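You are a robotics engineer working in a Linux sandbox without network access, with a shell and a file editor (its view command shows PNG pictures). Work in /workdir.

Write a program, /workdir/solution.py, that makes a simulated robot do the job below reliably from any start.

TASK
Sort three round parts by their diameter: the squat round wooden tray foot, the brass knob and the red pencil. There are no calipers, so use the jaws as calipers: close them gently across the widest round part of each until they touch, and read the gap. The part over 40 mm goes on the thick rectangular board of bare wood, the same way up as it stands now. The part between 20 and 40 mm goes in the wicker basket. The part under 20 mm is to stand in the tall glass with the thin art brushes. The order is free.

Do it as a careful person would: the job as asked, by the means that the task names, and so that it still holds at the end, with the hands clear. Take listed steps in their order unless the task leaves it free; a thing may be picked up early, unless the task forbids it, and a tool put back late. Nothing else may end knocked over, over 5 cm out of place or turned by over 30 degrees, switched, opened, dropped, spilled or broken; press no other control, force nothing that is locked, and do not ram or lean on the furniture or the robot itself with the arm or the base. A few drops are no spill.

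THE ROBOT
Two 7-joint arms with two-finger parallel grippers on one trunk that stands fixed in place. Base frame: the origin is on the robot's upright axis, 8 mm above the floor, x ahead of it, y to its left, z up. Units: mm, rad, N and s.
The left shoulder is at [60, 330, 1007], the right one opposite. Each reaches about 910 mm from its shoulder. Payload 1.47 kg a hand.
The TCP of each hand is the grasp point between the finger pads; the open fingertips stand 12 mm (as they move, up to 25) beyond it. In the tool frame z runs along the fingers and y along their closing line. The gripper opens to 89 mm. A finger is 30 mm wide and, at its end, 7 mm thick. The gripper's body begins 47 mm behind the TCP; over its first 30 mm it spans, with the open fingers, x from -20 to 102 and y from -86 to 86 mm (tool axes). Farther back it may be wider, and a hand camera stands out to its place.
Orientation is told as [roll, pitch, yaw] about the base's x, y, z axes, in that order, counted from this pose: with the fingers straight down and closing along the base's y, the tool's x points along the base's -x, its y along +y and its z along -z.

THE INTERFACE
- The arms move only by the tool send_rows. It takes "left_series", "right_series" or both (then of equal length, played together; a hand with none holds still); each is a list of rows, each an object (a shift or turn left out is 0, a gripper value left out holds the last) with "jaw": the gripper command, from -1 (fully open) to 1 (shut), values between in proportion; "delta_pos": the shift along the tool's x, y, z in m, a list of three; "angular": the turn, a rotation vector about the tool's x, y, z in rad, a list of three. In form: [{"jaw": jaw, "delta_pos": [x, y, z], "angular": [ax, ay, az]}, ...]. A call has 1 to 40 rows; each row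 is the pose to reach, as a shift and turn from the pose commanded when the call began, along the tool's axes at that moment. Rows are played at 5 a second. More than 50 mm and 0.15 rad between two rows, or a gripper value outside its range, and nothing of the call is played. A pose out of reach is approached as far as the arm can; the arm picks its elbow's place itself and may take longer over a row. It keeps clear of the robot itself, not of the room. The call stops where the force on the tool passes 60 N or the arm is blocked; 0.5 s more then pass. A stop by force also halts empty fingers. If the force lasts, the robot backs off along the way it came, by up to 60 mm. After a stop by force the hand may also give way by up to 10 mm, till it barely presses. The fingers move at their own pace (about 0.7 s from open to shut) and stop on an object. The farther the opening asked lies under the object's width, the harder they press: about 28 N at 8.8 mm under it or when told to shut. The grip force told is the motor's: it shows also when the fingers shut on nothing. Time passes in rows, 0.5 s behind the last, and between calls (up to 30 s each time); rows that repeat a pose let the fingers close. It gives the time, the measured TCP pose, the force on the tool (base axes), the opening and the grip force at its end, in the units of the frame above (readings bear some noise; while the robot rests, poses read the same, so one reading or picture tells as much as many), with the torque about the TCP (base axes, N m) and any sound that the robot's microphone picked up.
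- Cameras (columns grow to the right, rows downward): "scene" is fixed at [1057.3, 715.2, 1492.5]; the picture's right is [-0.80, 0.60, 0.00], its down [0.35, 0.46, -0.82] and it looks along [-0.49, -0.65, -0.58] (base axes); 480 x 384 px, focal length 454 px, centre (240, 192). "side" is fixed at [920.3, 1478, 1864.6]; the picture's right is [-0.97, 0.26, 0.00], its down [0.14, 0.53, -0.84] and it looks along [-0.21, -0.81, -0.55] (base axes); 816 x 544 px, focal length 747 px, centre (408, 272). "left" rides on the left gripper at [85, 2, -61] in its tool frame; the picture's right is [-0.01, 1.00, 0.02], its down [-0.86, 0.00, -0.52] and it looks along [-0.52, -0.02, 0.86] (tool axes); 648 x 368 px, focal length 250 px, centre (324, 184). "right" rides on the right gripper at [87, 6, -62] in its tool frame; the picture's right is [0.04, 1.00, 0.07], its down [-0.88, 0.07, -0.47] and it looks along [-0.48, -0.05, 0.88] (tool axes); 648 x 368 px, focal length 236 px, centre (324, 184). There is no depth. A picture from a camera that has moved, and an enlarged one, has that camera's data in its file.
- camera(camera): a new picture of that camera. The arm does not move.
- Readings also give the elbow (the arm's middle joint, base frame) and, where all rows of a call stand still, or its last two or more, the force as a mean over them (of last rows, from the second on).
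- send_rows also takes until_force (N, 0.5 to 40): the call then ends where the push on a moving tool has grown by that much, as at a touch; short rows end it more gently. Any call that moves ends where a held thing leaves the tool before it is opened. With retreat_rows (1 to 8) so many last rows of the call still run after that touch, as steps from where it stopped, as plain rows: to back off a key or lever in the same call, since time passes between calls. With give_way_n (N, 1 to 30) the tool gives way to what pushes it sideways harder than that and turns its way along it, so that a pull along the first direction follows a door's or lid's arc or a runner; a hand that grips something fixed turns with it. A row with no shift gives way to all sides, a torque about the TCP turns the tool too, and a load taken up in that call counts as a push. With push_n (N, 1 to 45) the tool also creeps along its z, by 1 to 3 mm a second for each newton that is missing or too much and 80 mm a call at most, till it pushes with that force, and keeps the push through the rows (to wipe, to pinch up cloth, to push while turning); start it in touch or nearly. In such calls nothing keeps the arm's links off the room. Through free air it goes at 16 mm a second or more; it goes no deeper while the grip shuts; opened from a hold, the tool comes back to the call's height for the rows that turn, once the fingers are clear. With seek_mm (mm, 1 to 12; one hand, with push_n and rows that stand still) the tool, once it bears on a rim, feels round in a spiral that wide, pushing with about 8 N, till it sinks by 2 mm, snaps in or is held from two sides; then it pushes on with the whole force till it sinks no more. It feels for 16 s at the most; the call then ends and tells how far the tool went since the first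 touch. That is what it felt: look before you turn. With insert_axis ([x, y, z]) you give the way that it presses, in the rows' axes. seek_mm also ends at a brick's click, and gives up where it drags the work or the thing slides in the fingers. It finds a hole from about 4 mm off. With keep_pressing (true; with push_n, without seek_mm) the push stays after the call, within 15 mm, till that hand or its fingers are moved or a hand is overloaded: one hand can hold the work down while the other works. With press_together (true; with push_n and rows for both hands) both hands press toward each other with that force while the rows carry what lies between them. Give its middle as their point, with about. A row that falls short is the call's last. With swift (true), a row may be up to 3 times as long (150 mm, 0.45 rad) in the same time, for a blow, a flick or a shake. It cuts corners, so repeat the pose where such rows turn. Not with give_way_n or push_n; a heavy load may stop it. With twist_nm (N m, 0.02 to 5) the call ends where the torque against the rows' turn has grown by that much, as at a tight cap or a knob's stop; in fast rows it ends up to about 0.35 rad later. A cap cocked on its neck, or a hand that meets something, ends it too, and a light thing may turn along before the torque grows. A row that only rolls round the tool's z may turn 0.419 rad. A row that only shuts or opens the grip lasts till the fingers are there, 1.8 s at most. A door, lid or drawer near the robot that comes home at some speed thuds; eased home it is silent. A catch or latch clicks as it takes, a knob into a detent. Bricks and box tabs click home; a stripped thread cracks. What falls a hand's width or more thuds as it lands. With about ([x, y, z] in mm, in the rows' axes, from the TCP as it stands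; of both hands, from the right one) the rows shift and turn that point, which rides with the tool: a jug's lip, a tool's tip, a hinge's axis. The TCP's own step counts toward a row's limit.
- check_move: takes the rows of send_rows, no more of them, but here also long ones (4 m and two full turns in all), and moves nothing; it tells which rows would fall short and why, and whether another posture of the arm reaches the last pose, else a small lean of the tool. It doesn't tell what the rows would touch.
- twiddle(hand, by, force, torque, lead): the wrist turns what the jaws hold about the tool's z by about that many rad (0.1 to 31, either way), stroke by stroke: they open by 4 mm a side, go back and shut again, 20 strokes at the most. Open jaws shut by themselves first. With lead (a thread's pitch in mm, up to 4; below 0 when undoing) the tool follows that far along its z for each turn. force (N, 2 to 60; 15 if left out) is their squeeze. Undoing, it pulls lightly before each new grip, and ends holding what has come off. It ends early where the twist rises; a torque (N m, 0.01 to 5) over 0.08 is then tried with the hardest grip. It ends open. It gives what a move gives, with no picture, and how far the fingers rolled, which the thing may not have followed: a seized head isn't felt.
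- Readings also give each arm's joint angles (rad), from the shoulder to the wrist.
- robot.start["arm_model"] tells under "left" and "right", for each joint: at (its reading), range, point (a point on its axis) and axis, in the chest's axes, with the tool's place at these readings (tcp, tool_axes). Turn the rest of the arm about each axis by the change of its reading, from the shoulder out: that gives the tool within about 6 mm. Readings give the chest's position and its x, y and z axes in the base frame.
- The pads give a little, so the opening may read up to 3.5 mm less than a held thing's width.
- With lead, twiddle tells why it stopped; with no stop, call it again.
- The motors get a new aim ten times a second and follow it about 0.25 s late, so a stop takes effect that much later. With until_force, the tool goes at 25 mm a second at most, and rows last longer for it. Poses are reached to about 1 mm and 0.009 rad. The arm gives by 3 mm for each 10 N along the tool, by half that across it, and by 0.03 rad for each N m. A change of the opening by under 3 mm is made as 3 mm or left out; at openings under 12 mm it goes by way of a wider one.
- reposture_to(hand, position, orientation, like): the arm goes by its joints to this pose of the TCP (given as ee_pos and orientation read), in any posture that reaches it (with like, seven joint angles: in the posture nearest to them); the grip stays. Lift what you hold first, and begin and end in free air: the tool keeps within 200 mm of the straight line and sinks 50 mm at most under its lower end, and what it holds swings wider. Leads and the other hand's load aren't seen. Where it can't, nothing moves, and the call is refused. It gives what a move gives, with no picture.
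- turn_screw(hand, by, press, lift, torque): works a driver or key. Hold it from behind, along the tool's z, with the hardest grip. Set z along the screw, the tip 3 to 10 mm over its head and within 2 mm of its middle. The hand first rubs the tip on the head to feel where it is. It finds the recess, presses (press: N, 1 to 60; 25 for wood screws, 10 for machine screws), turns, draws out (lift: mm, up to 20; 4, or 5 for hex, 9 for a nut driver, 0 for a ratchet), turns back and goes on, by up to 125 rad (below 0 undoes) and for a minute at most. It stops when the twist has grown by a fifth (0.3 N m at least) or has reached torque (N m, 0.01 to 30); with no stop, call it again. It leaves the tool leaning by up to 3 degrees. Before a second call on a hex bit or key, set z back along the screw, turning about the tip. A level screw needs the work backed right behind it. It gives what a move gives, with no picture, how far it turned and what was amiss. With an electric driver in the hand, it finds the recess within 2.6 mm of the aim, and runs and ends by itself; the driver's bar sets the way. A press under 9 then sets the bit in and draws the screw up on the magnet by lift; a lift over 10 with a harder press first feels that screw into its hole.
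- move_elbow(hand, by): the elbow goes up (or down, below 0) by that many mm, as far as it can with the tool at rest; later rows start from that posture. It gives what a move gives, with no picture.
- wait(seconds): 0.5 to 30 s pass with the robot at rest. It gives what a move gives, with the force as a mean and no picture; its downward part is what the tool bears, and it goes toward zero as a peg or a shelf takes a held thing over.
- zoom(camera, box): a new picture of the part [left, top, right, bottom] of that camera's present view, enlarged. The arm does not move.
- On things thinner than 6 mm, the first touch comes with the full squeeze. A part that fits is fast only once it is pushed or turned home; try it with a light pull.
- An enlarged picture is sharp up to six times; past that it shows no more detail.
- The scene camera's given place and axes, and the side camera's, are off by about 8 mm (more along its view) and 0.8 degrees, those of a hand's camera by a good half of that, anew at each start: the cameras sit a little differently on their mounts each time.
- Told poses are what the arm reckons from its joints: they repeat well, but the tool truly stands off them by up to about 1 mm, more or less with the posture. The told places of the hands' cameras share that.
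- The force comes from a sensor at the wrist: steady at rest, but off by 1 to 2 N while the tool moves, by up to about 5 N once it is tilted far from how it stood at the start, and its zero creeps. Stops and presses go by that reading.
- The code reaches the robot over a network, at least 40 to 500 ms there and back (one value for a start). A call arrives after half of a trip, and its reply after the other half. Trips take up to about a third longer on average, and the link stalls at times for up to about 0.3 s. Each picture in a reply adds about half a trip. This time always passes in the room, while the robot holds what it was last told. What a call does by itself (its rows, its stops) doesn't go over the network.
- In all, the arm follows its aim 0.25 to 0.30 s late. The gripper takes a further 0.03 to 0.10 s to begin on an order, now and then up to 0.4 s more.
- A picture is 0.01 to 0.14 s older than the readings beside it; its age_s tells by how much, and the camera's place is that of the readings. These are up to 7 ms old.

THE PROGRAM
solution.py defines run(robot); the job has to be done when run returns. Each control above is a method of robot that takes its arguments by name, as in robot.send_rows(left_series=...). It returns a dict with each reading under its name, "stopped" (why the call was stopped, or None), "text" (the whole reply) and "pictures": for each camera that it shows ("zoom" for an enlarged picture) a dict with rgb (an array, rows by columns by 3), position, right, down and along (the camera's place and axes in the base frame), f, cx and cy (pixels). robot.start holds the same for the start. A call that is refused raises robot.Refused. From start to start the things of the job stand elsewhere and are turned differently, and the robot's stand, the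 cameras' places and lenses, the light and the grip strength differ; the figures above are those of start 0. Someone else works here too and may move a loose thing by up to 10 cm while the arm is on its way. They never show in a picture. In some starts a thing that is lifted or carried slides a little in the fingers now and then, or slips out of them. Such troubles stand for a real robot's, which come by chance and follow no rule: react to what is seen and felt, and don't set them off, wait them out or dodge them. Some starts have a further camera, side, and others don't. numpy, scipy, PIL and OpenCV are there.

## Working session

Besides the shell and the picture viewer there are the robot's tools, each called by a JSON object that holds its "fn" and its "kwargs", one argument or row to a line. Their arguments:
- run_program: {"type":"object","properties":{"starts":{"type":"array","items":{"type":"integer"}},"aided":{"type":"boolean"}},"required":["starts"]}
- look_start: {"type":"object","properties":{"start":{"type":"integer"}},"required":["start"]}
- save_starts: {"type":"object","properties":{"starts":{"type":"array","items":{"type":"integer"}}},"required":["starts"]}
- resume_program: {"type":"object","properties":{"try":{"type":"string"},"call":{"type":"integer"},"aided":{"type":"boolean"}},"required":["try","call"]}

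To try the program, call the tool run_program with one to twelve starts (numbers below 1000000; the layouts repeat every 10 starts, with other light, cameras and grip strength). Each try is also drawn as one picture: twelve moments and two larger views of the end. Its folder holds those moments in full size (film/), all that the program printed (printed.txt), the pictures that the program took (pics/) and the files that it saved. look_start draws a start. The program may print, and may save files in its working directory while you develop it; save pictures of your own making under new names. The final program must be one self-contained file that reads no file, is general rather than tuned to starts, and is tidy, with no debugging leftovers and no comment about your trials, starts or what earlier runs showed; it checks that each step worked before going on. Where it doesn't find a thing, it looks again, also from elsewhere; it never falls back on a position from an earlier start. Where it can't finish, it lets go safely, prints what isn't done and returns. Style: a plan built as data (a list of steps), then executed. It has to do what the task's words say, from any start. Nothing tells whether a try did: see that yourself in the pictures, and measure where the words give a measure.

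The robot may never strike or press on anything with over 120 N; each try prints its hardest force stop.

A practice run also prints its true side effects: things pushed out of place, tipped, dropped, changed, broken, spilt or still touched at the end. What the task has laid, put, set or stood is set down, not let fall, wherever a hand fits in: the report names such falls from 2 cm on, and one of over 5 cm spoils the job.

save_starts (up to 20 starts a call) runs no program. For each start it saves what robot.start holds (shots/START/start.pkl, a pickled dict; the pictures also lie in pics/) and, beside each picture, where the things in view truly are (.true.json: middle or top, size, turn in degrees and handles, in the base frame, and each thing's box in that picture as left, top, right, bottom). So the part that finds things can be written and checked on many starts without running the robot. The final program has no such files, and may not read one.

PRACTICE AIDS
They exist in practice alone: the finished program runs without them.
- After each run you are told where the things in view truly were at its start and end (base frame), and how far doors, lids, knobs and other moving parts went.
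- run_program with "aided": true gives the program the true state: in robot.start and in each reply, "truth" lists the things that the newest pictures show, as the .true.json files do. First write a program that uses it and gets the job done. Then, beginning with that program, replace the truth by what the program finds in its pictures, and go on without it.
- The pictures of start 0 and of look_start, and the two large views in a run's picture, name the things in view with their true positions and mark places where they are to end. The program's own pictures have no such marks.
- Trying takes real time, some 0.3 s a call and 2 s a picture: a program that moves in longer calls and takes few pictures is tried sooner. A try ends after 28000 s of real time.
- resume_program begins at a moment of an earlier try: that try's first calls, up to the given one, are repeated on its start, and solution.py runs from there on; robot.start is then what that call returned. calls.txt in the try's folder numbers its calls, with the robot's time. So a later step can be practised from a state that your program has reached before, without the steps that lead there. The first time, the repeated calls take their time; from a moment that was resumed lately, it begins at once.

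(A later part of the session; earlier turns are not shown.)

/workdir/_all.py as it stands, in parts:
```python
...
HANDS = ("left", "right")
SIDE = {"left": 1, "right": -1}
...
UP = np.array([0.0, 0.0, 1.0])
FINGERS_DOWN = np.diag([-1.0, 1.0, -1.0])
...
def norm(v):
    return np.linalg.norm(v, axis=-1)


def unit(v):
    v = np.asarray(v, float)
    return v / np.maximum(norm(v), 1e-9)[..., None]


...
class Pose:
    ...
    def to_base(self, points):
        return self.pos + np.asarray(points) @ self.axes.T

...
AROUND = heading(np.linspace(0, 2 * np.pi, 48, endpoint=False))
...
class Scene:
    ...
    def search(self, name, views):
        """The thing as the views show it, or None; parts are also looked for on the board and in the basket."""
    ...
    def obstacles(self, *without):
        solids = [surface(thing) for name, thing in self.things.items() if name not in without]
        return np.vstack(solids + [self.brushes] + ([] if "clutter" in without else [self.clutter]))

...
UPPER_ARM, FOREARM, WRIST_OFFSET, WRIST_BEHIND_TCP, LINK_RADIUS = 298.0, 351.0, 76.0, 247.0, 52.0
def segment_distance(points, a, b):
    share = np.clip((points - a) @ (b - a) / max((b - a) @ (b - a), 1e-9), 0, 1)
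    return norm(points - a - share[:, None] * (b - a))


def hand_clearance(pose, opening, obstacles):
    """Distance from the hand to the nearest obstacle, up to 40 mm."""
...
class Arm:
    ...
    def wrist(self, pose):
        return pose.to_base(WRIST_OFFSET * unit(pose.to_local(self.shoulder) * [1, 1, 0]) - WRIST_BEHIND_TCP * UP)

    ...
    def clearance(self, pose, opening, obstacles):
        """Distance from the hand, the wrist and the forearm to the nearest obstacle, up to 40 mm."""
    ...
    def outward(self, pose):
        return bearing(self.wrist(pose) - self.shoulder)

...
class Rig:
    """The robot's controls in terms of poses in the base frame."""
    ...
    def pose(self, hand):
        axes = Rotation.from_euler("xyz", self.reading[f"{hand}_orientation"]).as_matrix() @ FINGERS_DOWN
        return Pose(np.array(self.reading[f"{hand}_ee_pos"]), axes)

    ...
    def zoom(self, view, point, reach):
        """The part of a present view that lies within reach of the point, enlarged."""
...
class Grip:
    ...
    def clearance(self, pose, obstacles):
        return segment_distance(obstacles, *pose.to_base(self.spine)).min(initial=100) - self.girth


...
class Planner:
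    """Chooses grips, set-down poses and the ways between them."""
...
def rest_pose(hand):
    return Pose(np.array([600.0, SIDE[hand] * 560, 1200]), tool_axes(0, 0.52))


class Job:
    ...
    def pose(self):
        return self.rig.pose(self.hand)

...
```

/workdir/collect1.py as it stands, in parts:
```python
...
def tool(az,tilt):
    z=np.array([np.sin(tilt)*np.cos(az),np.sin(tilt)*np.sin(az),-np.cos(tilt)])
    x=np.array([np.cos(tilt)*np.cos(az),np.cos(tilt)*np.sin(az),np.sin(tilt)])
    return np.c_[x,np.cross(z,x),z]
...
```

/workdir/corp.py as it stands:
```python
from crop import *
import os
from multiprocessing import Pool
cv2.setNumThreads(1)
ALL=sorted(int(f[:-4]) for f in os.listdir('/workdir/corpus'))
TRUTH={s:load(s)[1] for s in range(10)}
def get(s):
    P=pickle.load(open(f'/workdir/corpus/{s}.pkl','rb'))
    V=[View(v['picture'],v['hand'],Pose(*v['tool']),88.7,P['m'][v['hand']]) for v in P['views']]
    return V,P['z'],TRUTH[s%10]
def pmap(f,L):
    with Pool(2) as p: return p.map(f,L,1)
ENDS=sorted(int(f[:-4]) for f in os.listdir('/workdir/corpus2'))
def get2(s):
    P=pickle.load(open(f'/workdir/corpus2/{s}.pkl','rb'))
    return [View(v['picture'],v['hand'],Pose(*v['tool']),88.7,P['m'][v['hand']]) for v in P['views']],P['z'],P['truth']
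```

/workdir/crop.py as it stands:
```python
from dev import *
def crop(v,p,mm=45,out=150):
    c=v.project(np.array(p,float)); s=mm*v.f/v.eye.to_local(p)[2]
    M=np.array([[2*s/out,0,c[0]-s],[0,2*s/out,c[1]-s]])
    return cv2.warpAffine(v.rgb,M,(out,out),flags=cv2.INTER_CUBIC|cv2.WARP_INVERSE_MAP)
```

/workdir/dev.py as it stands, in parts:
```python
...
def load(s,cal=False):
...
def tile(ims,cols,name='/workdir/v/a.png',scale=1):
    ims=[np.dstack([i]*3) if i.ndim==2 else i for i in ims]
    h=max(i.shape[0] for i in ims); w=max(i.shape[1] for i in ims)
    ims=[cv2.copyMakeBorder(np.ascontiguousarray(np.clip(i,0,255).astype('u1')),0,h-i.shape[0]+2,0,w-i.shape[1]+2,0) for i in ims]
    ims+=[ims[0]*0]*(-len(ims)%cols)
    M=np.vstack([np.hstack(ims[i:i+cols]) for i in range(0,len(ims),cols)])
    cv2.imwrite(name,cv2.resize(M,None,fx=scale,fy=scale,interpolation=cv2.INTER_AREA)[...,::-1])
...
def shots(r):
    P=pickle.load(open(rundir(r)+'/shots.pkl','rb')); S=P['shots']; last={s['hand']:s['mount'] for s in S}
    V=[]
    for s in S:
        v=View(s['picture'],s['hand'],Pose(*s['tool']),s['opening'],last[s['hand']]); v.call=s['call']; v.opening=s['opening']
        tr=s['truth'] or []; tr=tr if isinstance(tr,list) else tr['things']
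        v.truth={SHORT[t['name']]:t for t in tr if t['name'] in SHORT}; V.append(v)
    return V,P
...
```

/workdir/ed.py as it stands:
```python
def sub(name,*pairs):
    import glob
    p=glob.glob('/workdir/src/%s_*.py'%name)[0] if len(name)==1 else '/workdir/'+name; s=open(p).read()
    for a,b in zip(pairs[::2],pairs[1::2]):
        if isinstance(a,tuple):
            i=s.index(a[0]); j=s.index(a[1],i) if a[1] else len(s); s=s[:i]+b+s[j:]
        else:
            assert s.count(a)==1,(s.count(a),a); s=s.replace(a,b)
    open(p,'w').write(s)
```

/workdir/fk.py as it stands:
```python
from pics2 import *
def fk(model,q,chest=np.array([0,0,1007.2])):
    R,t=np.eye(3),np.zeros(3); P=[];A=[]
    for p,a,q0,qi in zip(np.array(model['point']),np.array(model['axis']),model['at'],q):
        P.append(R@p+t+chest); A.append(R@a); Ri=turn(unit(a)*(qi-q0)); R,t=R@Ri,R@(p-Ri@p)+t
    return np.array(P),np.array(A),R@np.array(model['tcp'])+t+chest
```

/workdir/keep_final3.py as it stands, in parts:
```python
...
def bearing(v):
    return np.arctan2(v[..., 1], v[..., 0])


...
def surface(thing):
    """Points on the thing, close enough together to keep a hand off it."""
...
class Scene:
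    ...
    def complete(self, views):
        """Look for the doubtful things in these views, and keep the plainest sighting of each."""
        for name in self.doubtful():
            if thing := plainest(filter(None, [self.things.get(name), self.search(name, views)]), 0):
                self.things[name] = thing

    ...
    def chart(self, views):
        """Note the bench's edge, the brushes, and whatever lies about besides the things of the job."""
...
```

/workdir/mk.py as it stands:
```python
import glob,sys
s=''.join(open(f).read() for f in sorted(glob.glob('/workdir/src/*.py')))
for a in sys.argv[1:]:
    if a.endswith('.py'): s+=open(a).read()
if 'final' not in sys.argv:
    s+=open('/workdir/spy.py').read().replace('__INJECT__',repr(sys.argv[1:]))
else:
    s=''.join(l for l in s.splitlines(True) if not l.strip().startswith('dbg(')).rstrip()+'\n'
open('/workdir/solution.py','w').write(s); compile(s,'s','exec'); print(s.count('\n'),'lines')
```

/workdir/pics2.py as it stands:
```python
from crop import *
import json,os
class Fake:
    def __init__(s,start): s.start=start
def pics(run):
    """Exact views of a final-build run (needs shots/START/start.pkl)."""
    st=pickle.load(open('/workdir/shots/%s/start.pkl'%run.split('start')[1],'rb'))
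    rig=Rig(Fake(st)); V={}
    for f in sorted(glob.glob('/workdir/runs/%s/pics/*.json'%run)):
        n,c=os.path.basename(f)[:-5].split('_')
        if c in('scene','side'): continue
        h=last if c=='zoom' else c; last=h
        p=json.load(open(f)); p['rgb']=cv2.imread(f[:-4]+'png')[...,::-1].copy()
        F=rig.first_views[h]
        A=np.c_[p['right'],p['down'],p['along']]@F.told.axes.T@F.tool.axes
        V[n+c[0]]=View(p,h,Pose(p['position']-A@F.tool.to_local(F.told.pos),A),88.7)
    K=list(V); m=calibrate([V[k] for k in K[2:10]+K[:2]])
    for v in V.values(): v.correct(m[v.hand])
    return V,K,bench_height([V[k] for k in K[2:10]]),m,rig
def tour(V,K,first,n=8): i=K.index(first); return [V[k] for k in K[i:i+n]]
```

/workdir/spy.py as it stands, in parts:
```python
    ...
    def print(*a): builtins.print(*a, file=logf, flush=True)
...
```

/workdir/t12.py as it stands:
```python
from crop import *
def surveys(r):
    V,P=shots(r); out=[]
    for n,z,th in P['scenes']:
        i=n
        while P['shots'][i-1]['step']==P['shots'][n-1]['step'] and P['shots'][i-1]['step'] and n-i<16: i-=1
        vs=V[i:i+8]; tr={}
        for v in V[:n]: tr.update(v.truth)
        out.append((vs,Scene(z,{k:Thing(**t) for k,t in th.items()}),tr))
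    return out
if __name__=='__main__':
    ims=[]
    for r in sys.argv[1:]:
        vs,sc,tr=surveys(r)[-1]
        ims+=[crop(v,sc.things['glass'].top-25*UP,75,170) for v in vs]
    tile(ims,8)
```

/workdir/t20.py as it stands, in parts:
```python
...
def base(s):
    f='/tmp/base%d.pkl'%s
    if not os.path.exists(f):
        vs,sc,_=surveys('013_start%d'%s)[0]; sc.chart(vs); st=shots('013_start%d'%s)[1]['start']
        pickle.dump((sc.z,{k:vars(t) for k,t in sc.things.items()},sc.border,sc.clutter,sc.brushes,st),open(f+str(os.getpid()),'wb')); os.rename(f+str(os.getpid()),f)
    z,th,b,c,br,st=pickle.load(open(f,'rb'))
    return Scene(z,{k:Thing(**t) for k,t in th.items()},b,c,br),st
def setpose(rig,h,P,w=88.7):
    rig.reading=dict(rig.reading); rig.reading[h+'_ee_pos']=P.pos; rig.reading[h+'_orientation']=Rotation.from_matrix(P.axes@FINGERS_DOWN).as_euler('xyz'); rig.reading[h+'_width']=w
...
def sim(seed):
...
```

View /workdir/v/a.png

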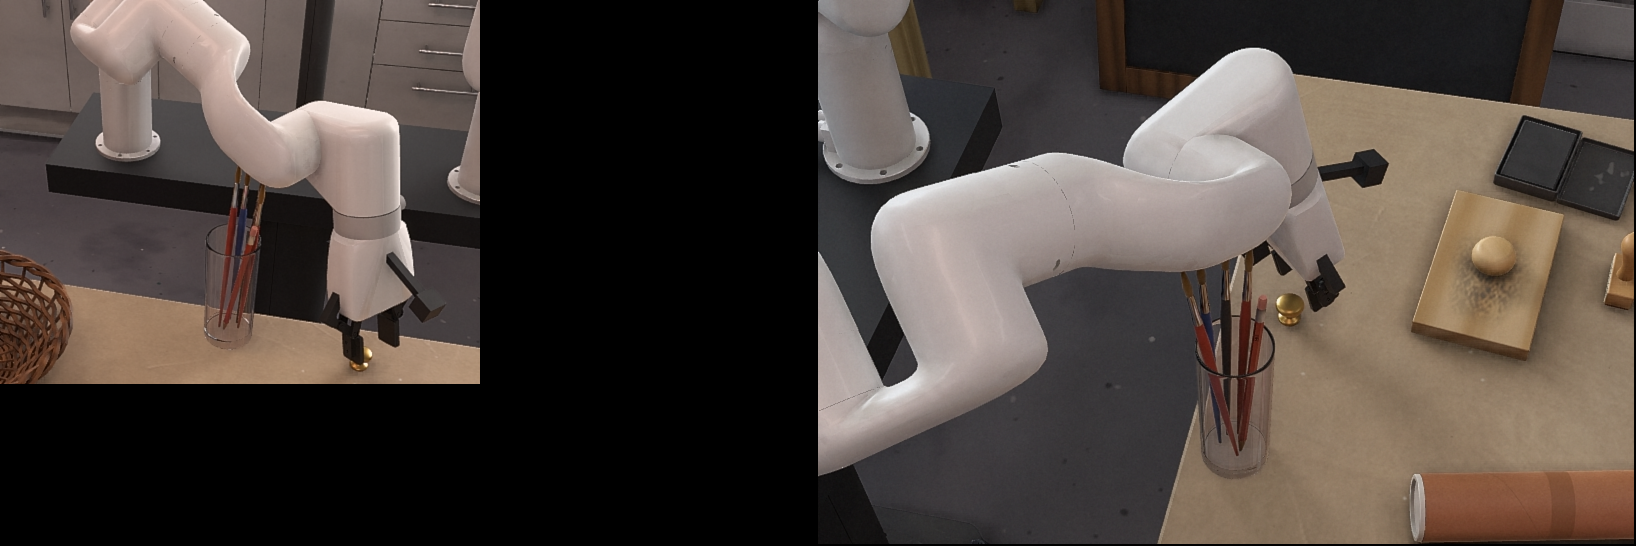

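```bash
cd /workdir && cat > t42.py <<'E'
from fk import *
st=pickle.load(open('shots/31888/start.pkl','rb')); rig=Rig(Fake(st)); M=st['arm_model']
P,A,t=fk(M['right'],[0.236, 1.004, 0.796, 1.197, -0.784, 0.963, 0.276])
ims=[]
for f in sorted(glob.glob('runs/027_start31888/pics/*zoom.png')):
    p=json.load(open(f[:-3]+'json')); im=cv2.imread(f)[...,::-1].copy()
    def pr(x):
        d=x-p['position']; z=d@p['along']; return (int(p['cx']+p['f']*(d@p['right'])/z),int(p['cy']+p['f']*(d@p['down'])/z)),p['f']/z
    for x,r,c in ((P[4],3,(255,0,0)),(P[4]-40*A[5],40,(0,255,0)),(P[4]+15*A[5],40,(0,0,255)),(P[4]-40*A[5]-60*A[4],35,(0,255,0)),(P[4]-170*A[4],42,(255,255,0)),(t,3,(255,0,0))):
        u,s=pr(x); cv2.circle(im,u,int(r*s),c,1)
    ims.append(im)
tile(ims,2)
D=[]
for r in sorted(glob.glob('runs/01[1389]*/shots.pkl')):
    S=pickle.load(open(r,'rb')); last={}
    for n,tx in S['texts']:
        g=lambda k: np.array(eval(re.search(k+r': (\[.*\])',tx).group(1)))
        for h in HANDS:
            if h+'_joint angles' not in tx: continue
            pos=g(h+'_ee_pos')
            if norm(pos-last.get(h,0))<15: continue
            last[h]=pos; pose=Pose(pos,Rotation.from_euler('xyz',g(h+'_orientation')).as_matrix()@FINGERS_DOWN); arm=rig.arms[h]; w=arm.wrist(pose)
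            if w[2]>1130: continue
            P,A,t=fk(S['start']['arm_model'][h],g(h+'_joint angles'))
            side=unit(np.cross(pose.axes[:,2],w-pose.pos)); lev=unit(np.cross(UP,w-arm.shoulder))
            back, span = unit(arm.shoulder - w), norm(arm.shoulder - w)
            along = np.clip((span ** 2 + FOREARM ** 2 - UPPER_ARM ** 2) / (2 * span * FOREARM), -1, 1)
            elbow = w + FOREARM * (along * back + np.sqrt(1 - along ** 2) * unit(UP - back[2] * back))-40*UP
            hub=P[4]-40*A[5]-w; mid=P[4]-170*A[4]-(w+elbow)/2
            D.append((SIDE[h],norm(P[4]-w),hub@lev,hub[2],hub@back,mid@lev,mid[2]))
D=np.array(D)
for s in(1,-1): print(s,(D[:,0]==s).sum(),'wrist off, hub left/up/back, mid left/up\n',np.percentile(D[D[:,0]==s,1:],[0,5,25,50,75,95,100],axis=0).round())
E
python t42.py
```

```text
1 457 wrist off, hub left/up/back, mid left/up
 [[   0. -112.  -45. -142. -158. -327.]
 [   6.  -73.  -23.  -62.  -83. -286.]
 [  20.  -39.   -4.  -20.  -31. -202.]
 [  37.  -17.    3.    3.   -9. -169.]
 [  57.    6.   28.    8.   21. -121.]
 [ 124.   52.  101.   10.   63.  -84.]
 [ 148.   96.  131.   10.   87.  -51.]]
-1 320 wrist off, hub left/up/back, mid left/up
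 [[   1.  -74.  -23.  -54. -131.  -18.]
 [  16.  -71.  -15.  -41.  -90.   -4.]
 [  26.  -67.    1.  -23.  -80.   30.]
 [  30.  -64.    5.  -19.  -68.   36.]
 [  37.  -26.   16.   -4.  -44.   43.]
 [  66.   14.   48.    8.   97.   55.]
 [ 109.   48.  117.   10.  113.   90.]]
```

View /workdir/v/a.png

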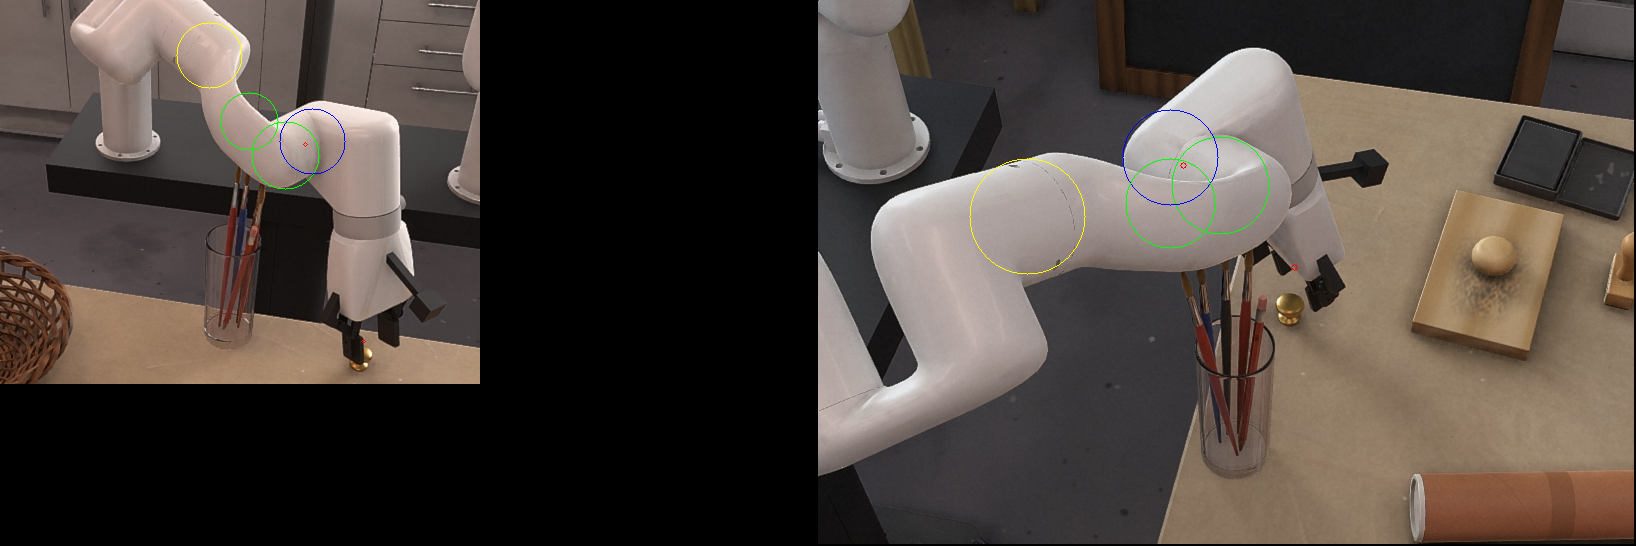

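```bash
cd /workdir && cat > t43.py <<'E'
from fk import *
ims=[]
for s in (31888,15373,21979,12070,16474,19777):
    st=pickle.load(open(f'shots/{s}/start.pkl','rb')); M=st['arm_model']
    if 'side' not in st['pictures']: continue
    p=st['pictures']['side']; im=cv2.resize(p['rgb'],None,fx=3,fy=3,interpolation=cv2.INTER_CUBIC)
    def pr(x):
        d=x-p['position']; z=d@p['along']; return (int(3*(p['cx']+p['f']*(d@p['right'])/z)),int(3*(p['cy']+p['f']*(d@p['down'])/z))),3*p['f']/z
    P,A,t=fk(M['left'],st['left_joint angles']); print(A[4]@unit(P[4]-P[3]))
    for x,r,c in ((P[4],3,(255,0,0)),(P[4]-45*A[5],40,(0,255,0)),(P[4]+45*A[5],40,(0,0,255))):
        u,sc=pr(x); cv2.circle(im,u,int(r*sc),c,1)
    u,_=pr(P[4])
    if 50<u[1]: ims.append(cv2.getRectSubPix(im,(420,420),u))
tile(ims[:3],3)
E
python t43.py
```

```text
-0.9753581754651455
-0.9754302328422847
-0.9754153104214844
-0.9753012440679948
-0.9753692403802549
-0.975407018996555
```

View /workdir/v/a.png

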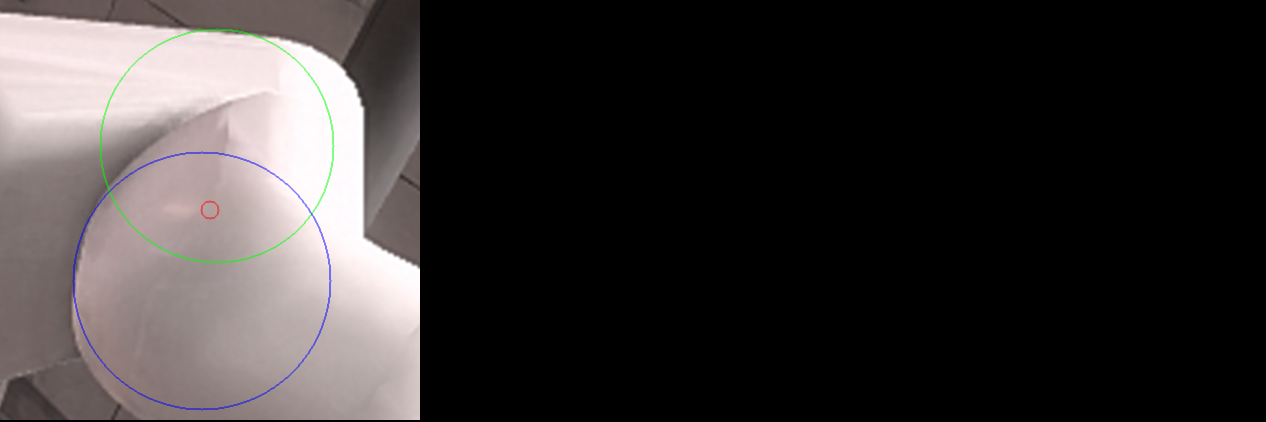

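```bash
cd /workdir && cat > t44.py <<'E'
from fk import *
st=pickle.load(open('shots/31888/start.pkl','rb')); rig=Rig(Fake(st))
D=[]
for r in sorted(glob.glob('runs/0[12][0-9]*/shots.pkl')):
    if '023_' in r: continue
    S=pickle.load(open(r,'rb')); last={}
    if 'at' not in S['start'].get('arm_model',{}).get('left',{}): continue
    for n,tx in S['texts']:
        g=lambda k: np.array(eval(re.search(k+r': (\[.*\])',tx).group(1)))
        if 'leant' in tx: print(r,n,[l for l in tx.splitlines() if 'leant' in l])
        for h in HANDS:
            if h+'_joint angles' not in tx: continue
            pos=g(h+'_ee_pos')
            if norm(pos-last.get(h,0))<15: continue
            last[h]=pos; pose=Pose(pos,Rotation.from_euler('xyz',g(h+'_orientation')).as_matrix()@FINGERS_DOWN)
            if rig.arms[h].wrist(pose)[2]>1150: continue
            P,A,t=fk(S['start']['arm_model'][h],g(h+'_joint angles')); out=SIDE[h]*A[5]; bk=SIDE[h]*A[4]
            balls=np.array([P[4],P[4]+45*out,P[4]+45*out+50*bk,P[4]+25*out+100*bk,P[4]+150*bk,P[4]+200*bk,P[4]+250*bk])
            D.append((r,n,h,pose.pos,pose.axes,balls))
pickle.dump(D,open('o44.pkl','wb'))
E
cat > t44b.py <<'E'
from fk import *
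from corp import TRUTH
st=pickle.load(open('shots/31888/start.pkl','rb')); rig=Rig(Fake(st)); D=pickle.load(open('o44.pkl','rb')); X=[]; near=[]
rng=np.random.default_rng(0); dirs=unit(rng.normal(size=(200,3))); dirs=dirs[dirs[:,2]<0.1]
for r,n,h,pos,axes,balls in D:
    pose=Pose(pos,axes); arm=rig.arms[h]; w=arm.wrist(pose); lev=SIDE[h]*unit(np.cross(UP,w-arm.shoulder)); fw=unit((w-arm.shoulder)*[1,1,0])
    skin=(balls[:,None]+42*dirs).reshape(-1,3)
    X.append((axes[:,2]@lev,axes[:,2]@fw,(balls[1]-w)@lev,(balls[1]-w)[2],(balls[0]-w)@lev,(balls[0]-w)[2],(balls[4]-w)@lev,(balls[4]-w)[2],max(arm.clearance(pose,50,p[None]) for p in skin[::9])))
    T=TRUTH[int(r.split('/')[1][-1])]; g=np.array(T['glass']['centre']); col=np.linspace(np.r_[g[:2],T['z']],np.r_[g[:2],T['z']+1.6*T['glass']['size'][2]],20)
    col=(col[:,None]+33*AROUND[::4]).reshape(-1,3); near.append((norm(balls[:,None]-col).min()-42,r,n,h,arm.clearance(pose,50,col[col[:,2]>T['z']+140])))
X=np.array(X); print('lean out, lean fw, hub out/up, wrist out/up, mid out/up, uncovered')
for name,k in (('lean inward',X[:,0]<-0.3),('plain',abs(X[:,0])<=0.3),('lean outward',X[:,0]>0.3)): print(name,k.sum(),'\n',np.percentile(X[k],[2,25,50,75,98],axis=0).round(1))
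for a in sorted(near)[:8]: print(a)
E
python t44.py; python t44b.py
```

```text
lean out, lean fw, hub out/up, wrist out/up, mid out/up, uncovered
lean inward 206 
 [[ -0.8  -0.5 -49.4 -51.9 -47.  -16.9 -61.7  25.7  30.6]
 [ -0.7  -0.2   1.2 -26.2 -17.6  -8.6  31.3  54.8  40. ]
 [ -0.6   0.   24.9 -18.9  -8.2   7.4  51.8  87.   40. ]
 [ -0.4   0.5  39.   -7.9  10.4  24.9  65.5 126.1  40. ]
 [ -0.3   0.7  71.5  40.1  30.4  70.4 126.7 181.3  40. ]]
plain 676 
 [[ -0.3  -0.  -76.2 -25.  -65.7  -6.5 -89.7  43.6  37.6]
 [ -0.    0.2  50.6  -0.3  11.4   0.4  38.1  68.8  40. ]
 [  0.    0.4  67.8   6.2  26.5   1.8  62.3  95.1  40. ]
 [  0.1   0.6  72.7  15.4  33.5   6.3  73.2 125.2  40. ]
 [  0.3   0.8  82.1 116.8  62.6  92.5  86.4 209.7  40. ]]
lean outward 300 
 [[   0.3   -0.4  -60.8  -28.9  -72.4  -29.6 -128.5    9.9   40. ]
 [   0.4   -0.1   24.8   19.9  -10.2   -5.8  -53.4   71.9   40. ]
 [   0.4    0.2   62.4   36.3   31.8   17.8   29.6  100.7   40. ]
 [   0.7    0.5   67.6   53.1   37.4   30.5   67.7  129.5   40. ]
 [   0.8    0.7   77.2   79.2   46.3   45.8   91.2  158.7   40. ]]
(np.float64(-21.580351792060142), 'runs/018_start58/shots.pkl', 181, 'right', np.float64(9.882739912330209))
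(np.float64(-10.41554287422381), 'runs/016_start2161/shots.pkl', 162, 'right', np.float64(40.0))
(np.float64(-10.078614372772577), 'runs/013_start53/shots.pkl', 39, 'left', np.float64(4.07302598128922))
(np.float64(-7.273580250027393), 'runs/018_start58/shots.pkl', 185, 'right', np.float64(11.958523896257638))
(np.float64(-1.457144511031565), 'runs/012_start34/shots.pkl', 69, 'right', np.float64(35.736717400492466))
(np.float64(0.2932027033808282), 'runs/011_start43/shots.pkl', 39, 'left', np.float64(3.96075398750439))
(np.float64(1.569905093260381), 'runs/012_start41/shots.pkl', 70, 'right', np.float64(40.0))
(np.float64(2.2251019443888183), 'runs/012_start35/shots.pkl', 69, 'right', np.float64(0.4440593333251286))
```

```bash
cd /workdir && python - <<'E'
from ed import sub
sub('f',('''        joints = np.array([*pose.to_base([-190 * UP''','''    def outward(self'''),'''        flange, heel = pose.to_base([-190 * UP, -WRIST_BEHIND_TCP * UP])
        tall = obstacles[obstacles[:, 2] > min(flange[2], wrist[2]) - LINK_RADIUS - 40]
        side = unit([-back[1], back[0], 0])
        nearer = tall - np.outer(np.clip((tall - wrist) @ side, -FOREARM_SWAY, FOREARM_SWAY), side)
        links = ((tall, flange, heel), (tall, heel, wrist), (nearer, wrist, elbow - 40 * UP))
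        room = min(segment_distance(*link).min(initial=np.inf) for link in links) - LINK_RADIUS
        return min(room, hand_clearance(pose, opening, obstacles))

''','''76.0, 247.0, 52.0
''','''76.0, 247.0, 52.0
FOREARM_SWAY = 68.0  # the forearm bows out by this much, to a side that depends on the posture
''')
E
cat t20.py; cat t27.py
```

```text
from t12 import *
import os,copy
class Fake:
    def __init__(s,st): s.start=st
    def check_move(s,**k): return {'text':'every row is in reach'}
def base(s):
    f='/tmp/base%d.pkl'%s
    if not os.path.exists(f):
        vs,sc,_=surveys('013_start%d'%s)[0]; sc.chart(vs); st=shots('013_start%d'%s)[1]['start']
        pickle.dump((sc.z,{k:vars(t) for k,t in sc.things.items()},sc.border,sc.clutter,sc.brushes,st),open(f+str(os.getpid()),'wb')); os.rename(f+str(os.getpid()),f)
    z,th,b,c,br,st=pickle.load(open(f,'rb'))
    return Scene(z,{k:Thing(**t) for k,t in th.items()},b,c,br),st
def setpose(rig,h,P,w=88.7):
    rig.reading=dict(rig.reading); rig.reading[h+'_ee_pos']=P.pos; rig.reading[h+'_orientation']=Rotation.from_matrix(P.axes@FINGERS_DOWN).as_euler('xyz'); rig.reading[h+'_width']=w
def layout(seed):
    rng=np.random.default_rng(seed); sc,st=base(50+seed%10); T=sc.things
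    parts={n:T.pop(n) for n in ('glass',)+PARTS}; g0=parts['glass']
    R={'glass':((555,-170),(700,150)),'foot':((515,-90),(740,230)),'knob':((520,20),(690,210)),'pencil':((535,140),(760,390))}
    for n,t in parts.items():
        while True:
            c=replace(t,pos=np.r_[rng.uniform(*R[n]),sc.z],yaw=rng.uniform(-np.pi,np.pi) if n=='pencil' else 0); p=surface(c)
            if all(level_distance(o,p).min()>(28 if 'glass' in (n,k) else 18) for k,o in T.items()) and min(map(sc.inset,p))>5 and level_distance(c,sc.clutter).min()>10: break
        T[n]=c
    sc.brushes=(sc.brushes-g0.pos)@turn(rng.uniform(-3.14,3.14)*UP).T+T['glass'].pos
    rig=Rig(Fake(st))
    for h in HANDS: setpose(rig,h,rest_pose(h))
    return rig,sc,Planner(rig,sc)
def sim(seed):
    rig,sc,pl=layout(seed); out=[]; todo=list(PARTS); bad=False
    for rnd in range(3):
      for n in list(todo):
        p=sc.things[n]; tg=sc.things[place_for(2*p.radius)]
        try:
            e=pl.errand(p,tg); g=e.grip; h=g.hand
            setpose(rig,h,g.pose.shifted(LIFT*UP),2*p.radius)
            d,way=pl.delivery(g,e.target)
            setpose(rig,h,d.pose.shifted(d.short*UP),2*p.radius+10)
            c=pl.climb(h); room=min(rig.arms[h].clearance(q,2*p.radius+10,sc.obstacles(*PARTS,'clutter','board')) for q in densify(rig.pose(h),c,5))
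            setpose(rig,h,c[-1],2*p.radius+10)
            if not pl.way_to(h,rest_pose(h)): raise Failure('NO WAY BACK')
            out.append('%s>%s %s c%.1f t%.0f%s%s'%(n[:2],e.target.name[:3],h[0],e.cost,np.degrees(g.tilt),' short%d'%d.short if d.short else '',' room%.0f'%room if room<2 else ''))
            if e.target.name=='bench': sc.things[n]=replace(p,pos=e.target.pos,yaw=e.target.yaw)
            else: sc.things[n]=replace(p,pos=floor_of(tg)) if n!='pencil' else Thing('pencil',tg.top,tg.radius+5,50); todo.remove(n)
        except Failure as x: out.append('%s FAIL %s'%(n,str(x)[:22]))
        for h in HANDS: setpose(rig,h,rest_pose(h))
    return ('UNDONE ' if todo else '')+' | '.join(out)
if __name__=='__main__':
    for seed in range(int(sys.argv[1]),int(sys.argv[2])): print(seed,sim(seed),flush=True)
from t20 import *
def case(seed):
    rng=np.random.default_rng(seed); sc,st=base(50+seed%10); T=sc.things; n=('knob','pencil')[seed//10%2]
    for m in PARTS[:PARTS.index(n)]: T[m]=replace(T[m],pos=floor_of(T[place_for(2*T[m].radius)]))
    t=T.pop(n); tg=T[place_for(2*t.radius)]
    while True:
        pos=t.pos+rng.uniform(0.2,1)*(tg.pos-t.pos)+np.r_[rng.normal(0,50,2),0]
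        c=replace(t,pos=pos,yaw=t.yaw+rng.normal(0,.8) if n=='pencil' else 0); p=surface(c)
        if all(level_distance(o,p).min()>(-0.3*o.radius if k=='basket' else 1) for k,o in T.items()) and sc.inset(pos)>10 and level_distance(c,sc.clutter).min()>0: break
    T[n]=c; rig=Rig(Fake(st))
    for h in HANDS: setpose(rig,h,rest_pose(h))
    return rig,sc,Planner(rig,sc),c,tg
if __name__=='__main__':
  for seed in (range(int(sys.argv[1]),int(sys.argv[2])) if len(sys.argv)==3 else eval(sys.argv[1])):
    rig,sc,pl,p,tg=case(seed); t0=time.time()
    try:
        e=pl.errand(p,tg); r='ok %s c%.1f t%.0f'%(e.target.name,e.cost,np.degrees(e.grip.tilt))
    except Failure: r='FAIL grips %d'%len(pl.grips(p))
    print(seed,p.name,r,p.pos[:2].round(),'yaw %.0f'%np.degrees(p.yaw),' '.join('%s %.0f'%(k,level_distance(o,surface(p)).min()) for k,o in sc.things.items() if o is not p and level_distance(o,surface(p)).min()<50),'%.0fs'%(time.time()-t0),flush=True)
```

```bash
cd /workdir && cat > t45.py <<'E'
import dev,t20
from t20 import *
from multiprocessing import Pool
_l=t20.layout
def lay(seed):
    if seed>=0: return _l(seed)
    sc,st=base(50+(-seed-1)); rig=Rig(Fake(st))
    for h in HANDS: setpose(rig,h,rest_pose(h))
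    return rig,sc,Planner(rig,sc)
t20.layout=lay
def f(a):
    dev.FOREARM_SWAY=a[1]; return t20.sim(a[0])
S=list(range(-1,-11,-1))+list(range(40))
with Pool(2) as p: R=p.map(f,[(s,w) for s in S for w in (0,68.)],1)
for i,s in enumerate(S):
    a,b=R[2*i:2*i+2]
    if s<0: print(-s-1,b,'' if a==b else '\n   was '+a)
    elif 'FAIL' in b or 'room' in b: print('r',s,b,'\n   was '+a)
for k in(0,1): print('relays',sum(r.count('>ben') for r in R[k::2]),'undone',sum('UNDONE' in r for r in R[k::2]))
E
export OMP_NUM_THREADS=1 OPENBLAS_NUM_THREADS=1; time python t45.py
```

```text
Still running in the background as job /tmp/bash_jobs.1000/71fe58aa4aad (pid 9829).
```

```bash
cat /tmp/bash_jobs.1000/71fe58aa4aad/stdout /tmp/bash_jobs.1000/71fe58aa4aad/stderr; cd /workdir; cat > solution.py <<'E'
import numpy as np
def run(robot):
    s = robot.start
    print([l for l in s["text"].splitlines() if not l.startswith(("left", "chest"))])
    for cam in ("scene", "left", "right"):
        r = robot.camera(camera=cam); p = r["pictures"][cam]
        d = np.array([651, -8, 950.]) - p["position"]
        z = d @ p["along"]; u = p["cx"] + p["f"] * (d @ p["right"]) / z; v = p["cy"] + p["f"] * (d @ p["down"]) / z
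        r = 150 * p["f"] / z
        if cam != "right": robot.zoom(camera=cam, box=[int(u - 1.3 * r), int(max(v - r, 0)), int(u + 1.3 * r), int(v + r)])
E
```

```text
0 fo>boa l c0.7 t32 | kn>bas r c0.6 t22 | pe>gla l c0.9 t50 short11 
   was fo>boa l c0.7 t22 | kn>bas r c0.6 t22 | pe>gla l c0.9 t50 short11
1 fo>boa l c0.7 t32 | kn>bas r c0.5 t12 | pe>gla l c1.8 t50 short11 
2 fo>boa r c1.3 t32 | kn>bas r c0.4 t12 | pe>gla l c1.2 t50 short11 
3 fo>boa r c1.5 t42 | kn>bas r c0.2 t12 | pe>gla l c2.2 t50 short16 
   was fo>boa l c1.0 t32 | kn>bas r c0.2 t12 | pe>gla l c2.2 t50 short16
4 fo>boa l c0.2 t12 | kn>bas r c0.6 t22 | pe>gla l c1.1 t50 short11 
5 fo>boa l c0.3 t22 | kn>bas r c0.4 t12 | pe>gla r c1.0 t50 short11 
6 fo>boa l c1.0 t42 | kn>ben l c0.9 t32 | pe>gla l c1.9 t50 short16 | kn>bas r c0.4 t12 
   was fo>boa l c0.6 t32 | kn>ben l c0.6 t22 | pe>gla l c1.9 t50 short16 | kn>bas r c0.4 t12
7 fo>boa l c0.1 t12 | kn>bas r c0.6 t12 | pe>ben l c0.2 t40 | pe>gla r c1.1 t50 short11 
8 fo>boa l c0.3 t22 | kn>bas r c0.5 t12 | pe>gla r c1.2 t50 short11 
   was fo>boa l c0.3 t22 | kn>bas r c0.4 t12 | pe>gla r c1.2 t50 short11
9 fo>boa l c1.0 t42 | kn>bas r c0.8 t22 | pe>gla l c1.1 t50 short11 
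relays 10 undone 0
relays 13 undone 0

real	14m6.428s
user	26m44.430s
sys	0m0.717s
```

{"fn": "resume_program", "kwargs": {
  "try": "025_start30787",
  "call": 131,
  "aided": true
}}

```text
start 30787: the program ran to its end; ended at 341 s after 5 calls; force stops 0; side effects: pencil is still touched; brush jar art brush2 is still touched; picture: runs/028_start30787/film.png
truly, at the start (base frame, mm): wooden tray foot middle [615.0, 125.0, 793.0], turned -170.0 degrees; sample board middle [761.0, 177.0, 789.0], turned -89.0 degrees; spare drawer knob middle [524.0, 196.0, 795.0], turned -98.0 degrees; wicker basket middle [672.0, -302.0, 823.0], turned -174.0 degrees; pencil middle [659.0, 300.0, 784.0], turned 82.0 degrees; tall glass middle [651.0, -8.0, 857.0], turned 74.0 degrees; art brush middle [629.0, -4.0, 909.0], turned 171.0 degrees; art brush middle [633.0, -17.0, 907.0], turned 168.0 degrees; art brush middle [639.0, 11.0, 909.0], turned 124.0 degrees; art brush middle [651.0, 14.0, 909.0], turned 93.0 degrees
truly, at the end (base frame, mm): wooden tray foot middle [759.0, 177.0, 811.0], turned -168.0 degrees; sample board middle [761.0, 177.0, 789.0], turned -89.0 degrees; spare drawer knob middle [670.0, -302.0, 801.0], turned -144.0 degrees; wicker basket middle [672.0, -302.0, 823.0], turned -174.0 degrees; pencil middle [660.0, -8.0, 899.0], turned 107.0 degrees; tall glass middle [653.0, -13.0, 857.0], turned 83.0 degrees; art brush middle [662.0, -16.0, 905.0], turned 2.0 degrees; art brush middle [665.0, -23.0, 904.0], turned -7.0 degrees; art brush middle [640.0, -29.0, 905.0], turned 166.0 degrees; art brush middle [671.0, -6.0, 905.0], turned -28.0 degrees; tube cap middle [712.0, -58.0, 811.0], turned 104.0 degrees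; cardboard tube middle [1034.0, 23.0, 811.0], turned 104.0 degrees; hair dryer middle [1107.0, -139.0, 804.0], turned -126.0 degrees
['time: 337.0', 'right_ee_pos: [660.0, -33.7, 969.2]', 'right_orientation: [0.004, -0.956, 1.566]', 'right_ft_force: [-0.4, -0.4, 0.5]', 'right_torque: [-0.02, 0.01, -0.01]', 'right_width: 7.6', 'right_gripper_force: 28.1', 'right_joint angles: [-0.353, 0.691, 0.773, 1.55, 0.611, 0.888, 1.452]', 'right_elbow: [275.1, -370.0, 1209.0]', "right joints allow a turn about the tool's z of: [1.745, -5.411]"]
```

```bash
cd /workdir && cp keep_final3.py solution.py; cat > t46.py <<'E'
from pics2 import *
V,K,z,m,rig=pics('025_start30787')
vs=tour(V,K,'121l'); sc=Scene(z); sc.complete(vs); sc.chart(vs); g=sc.things['glass']; print(g.pos,g.radius,g.height); B=sc.brushes; B=B[B[:,2]>B[:,2].max()-1]; print(np.degrees(bearing(B-g.pos)).round(), norm((B-g.pos)[:,:2])[0])
print(V['157r'].tool.pos)
ims=[cv2.resize(cv2.imread(f)[...,::-1],(520,400)) for f in sorted(glob.glob('runs/028_start30787/pics/*zoom.png'))]
ims+=[cv2.resize(V[k].rgb,(520,295)) for k in('157r','160z')]
ims+=[np.hstack([crop(v,g.top,80,260) for v in (V[a],V[b])]) for a,b in(('128l','131l'),('179l','182l'))]
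tile(ims,2)
E
python t46.py
```

```text
[648.38  -8.58 781.  ] 31.371583792944264 150.57085340803667
[  85.   90.   95.  100.  105.  115.  120.  125.  130.  135.  160.  165.  170.  175.  180. -175. -170. -165. -160. -155. -150. -145.] 33.40583499742647
[ 660.46  -32.71 1118.89]
```

View /workdir/v/a.png

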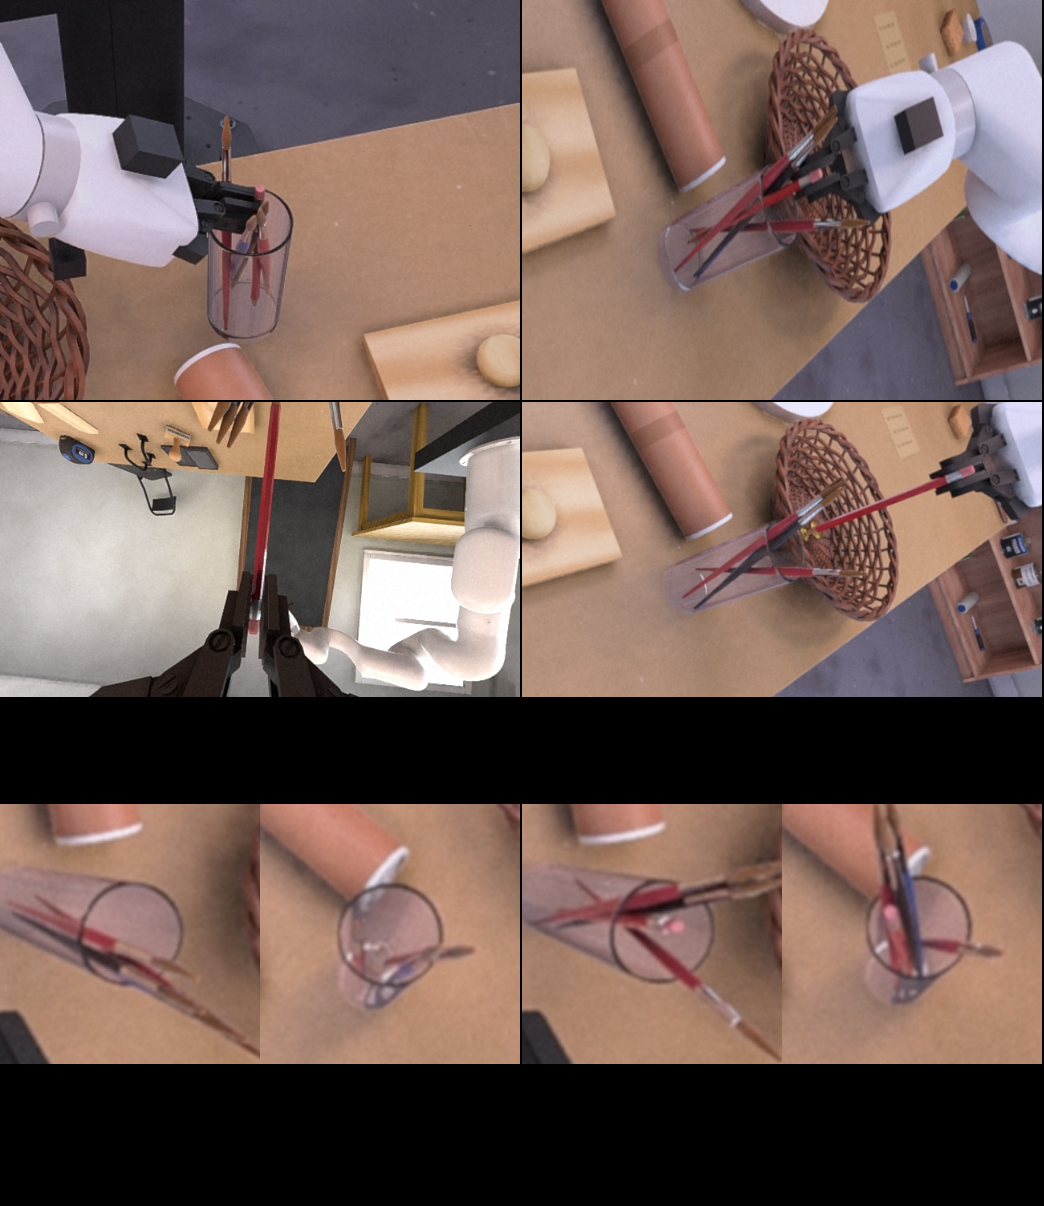

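```bash
cd /workdir; cat > solution.py <<'E'
import numpy as np
def run(robot):
    s = robot.start
    print([l for l in s["text"].splitlines() if not l.startswith(("left", "chest"))])
    for cam in ("scene", "left"):
        r = robot.camera(camera=cam); p = r["pictures"][cam]
        d = np.array([651, -8, 920.]) - p["position"]
        z = d @ p["along"]; u = p["cx"] + p["f"] * (d @ p["right"]) / z; v = p["cy"] + p["f"] * (d @ p["down"]) / z
        r = 200 * p["f"] / z
        robot.zoom(camera=cam, box=[int(max(u - 1.3 * r, 0)), int(max(v - r, 0)), int(u + 1.3 * r), int(v + r)])
E
```

```text
(no output)
```

{"fn": "resume_program", "kwargs": {
  "try": "025_start30787",
  "call": 122,
  "aided": true
}}

```text
start 30787: the program crashed; ended at 314 s after 4 calls; force stops 0; side effects: pencil is still touched; picture: runs/029_start30787/film.png
truly, at the start (base frame, mm): wooden tray foot middle [615.0, 125.0, 793.0], turned -170.0 degrees; sample board middle [761.0, 177.0, 789.0], turned -89.0 degrees; spare drawer knob middle [524.0, 196.0, 795.0], turned -98.0 degrees; wicker basket middle [672.0, -302.0, 823.0], turned -174.0 degrees; pencil middle [659.0, 300.0, 784.0], turned 82.0 degrees; tall glass middle [651.0, -8.0, 857.0], turned 74.0 degrees; art brush middle [629.0, -4.0, 909.0], turned 171.0 degrees; art brush middle [633.0, -17.0, 907.0], turned 168.0 degrees; art brush middle [639.0, 11.0, 909.0], turned 124.0 degrees; art brush middle [651.0, 14.0, 909.0], turned 93.0 degrees
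truly, at the end (base frame, mm): wooden tray foot middle [759.0, 177.0, 811.0], turned -168.0 degrees; sample board middle [761.0, 177.0, 789.0], turned -89.0 degrees; spare drawer knob middle [670.0, -302.0, 801.0], turned -144.0 degrees; wicker basket middle [672.0, -302.0, 823.0], turned -174.0 degrees; pencil middle [658.0, 300.0, 819.0], turned 81.0 degrees; tall glass middle [652.0, -9.0, 857.0], turned 76.0 degrees; art brush middle [662.0, 4.0, 904.0], turned 13.0 degrees; art brush middle [670.0, -2.0, 907.0], turned -9.0 degrees; art brush middle [665.0, -11.0, 903.0], turned -4.0 degrees; art brush middle [638.0, -24.0, 907.0], turned -173.0 degrees; rubber stamp middle [901.0, 327.0, 818.0], turned -33.0 degrees; tube cap middle [712.0, -58.0, 811.0], turned 104.0 degrees; ink pad middle [904.0, 440.0, 788.0], turned -84.0 degrees; tray handle middle [1030.0, 412.0, 801.0], turned -109.0 degrees; cardboard tube middle [1034.0, 23.0, 811.0], turned 104.0 degrees
['time: 310.7', 'right_ee_pos: [646.4, 231.1, 844.6]', 'right_orientation: [0.0, 0.616, -1.719]', 'right_ft_force: [-0.2, 0.1, 0.0]', 'right_torque: [-0.01, -0.01, -0.03]', 'right_width: 7.6', 'right_gripper_force: 28.1', 'right_joint angles: [0.361, 1.281, 0.805, 0.799, -0.401, 0.773, -0.709]', 'right_elbow: [319.1, -191.0, 1056.0]', "right joints allow a turn about the tool's z of: [4.014, -2.443]"]
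Traceback (most recent call last):
  File "solution.py", line 10, in run
    robot.zoom(camera=cam, box=[int(max(u - 1.3 * r, 0)), int(max(v - r, 0)), int(u + 1.3 * r), int(v + r)])
    ~~~~~~~~~~^^^^^^^^^^^^^^^^^^^^^^^^^^^^^^^^^^^^^^^^^^^^^^^^^^^^^^^^^^^^^^^^^^^^^^^^^^^^^^^^^^^^^^^^^^^^^^
Refused: 773 is not a number from 0 to 648
```

```bash
cd /workdir && cp keep_final3.py solution.py; cat > t47.py <<'E'
import dev
from fk import *
V,K,z,m,rig=pics('025_start30787')
vs=tour(V,K,'121l'); sc=Scene(z); sc.complete(vs); sc.chart(vs); g=sc.things['glass']
P,A,t=fk(rig.reading['arm_model']['right'],[0.361, 1.281, 0.805, 0.799, -0.401, 0.773, -0.709]); print(P[4],P[4]-45*A[5])
arm=rig.arms['right']; pose=Pose(np.array([646.4, 231.1, 809.6]),Rotation.from_euler('xyz',[0.0, 0.616, -1.719]).as_matrix()@FINGERS_DOWN)
for w in(0,68): dev.FOREARM_SWAY=w; print(w,arm.wrist(pose),arm.clearance(pose,26,np.vstack([sc.brushes,surface(g)])))
tile([cv2.imread(f)[...,::-1] for f in sorted(glob.glob('runs/029_start30787/pics/*zoom.png'))],1)
E
python t47.py
```

```text
[ 569.69   50.35 1012.98] [599.95  21.64 996.09]
0 [561.48  59.61 983.28] 15.095300547189908
68 [561.48  59.61 983.28] -34.10682512006683
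```

View /workdir/v/a.png

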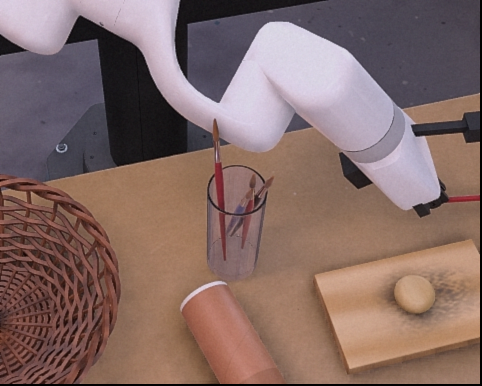

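```bash
cd /workdir && python mk.py final && awk 'length>120{print FILENAME": "FNR": "length}' solution.py; cp solution.py keep_final4.py
```

```text
1550 lines
```

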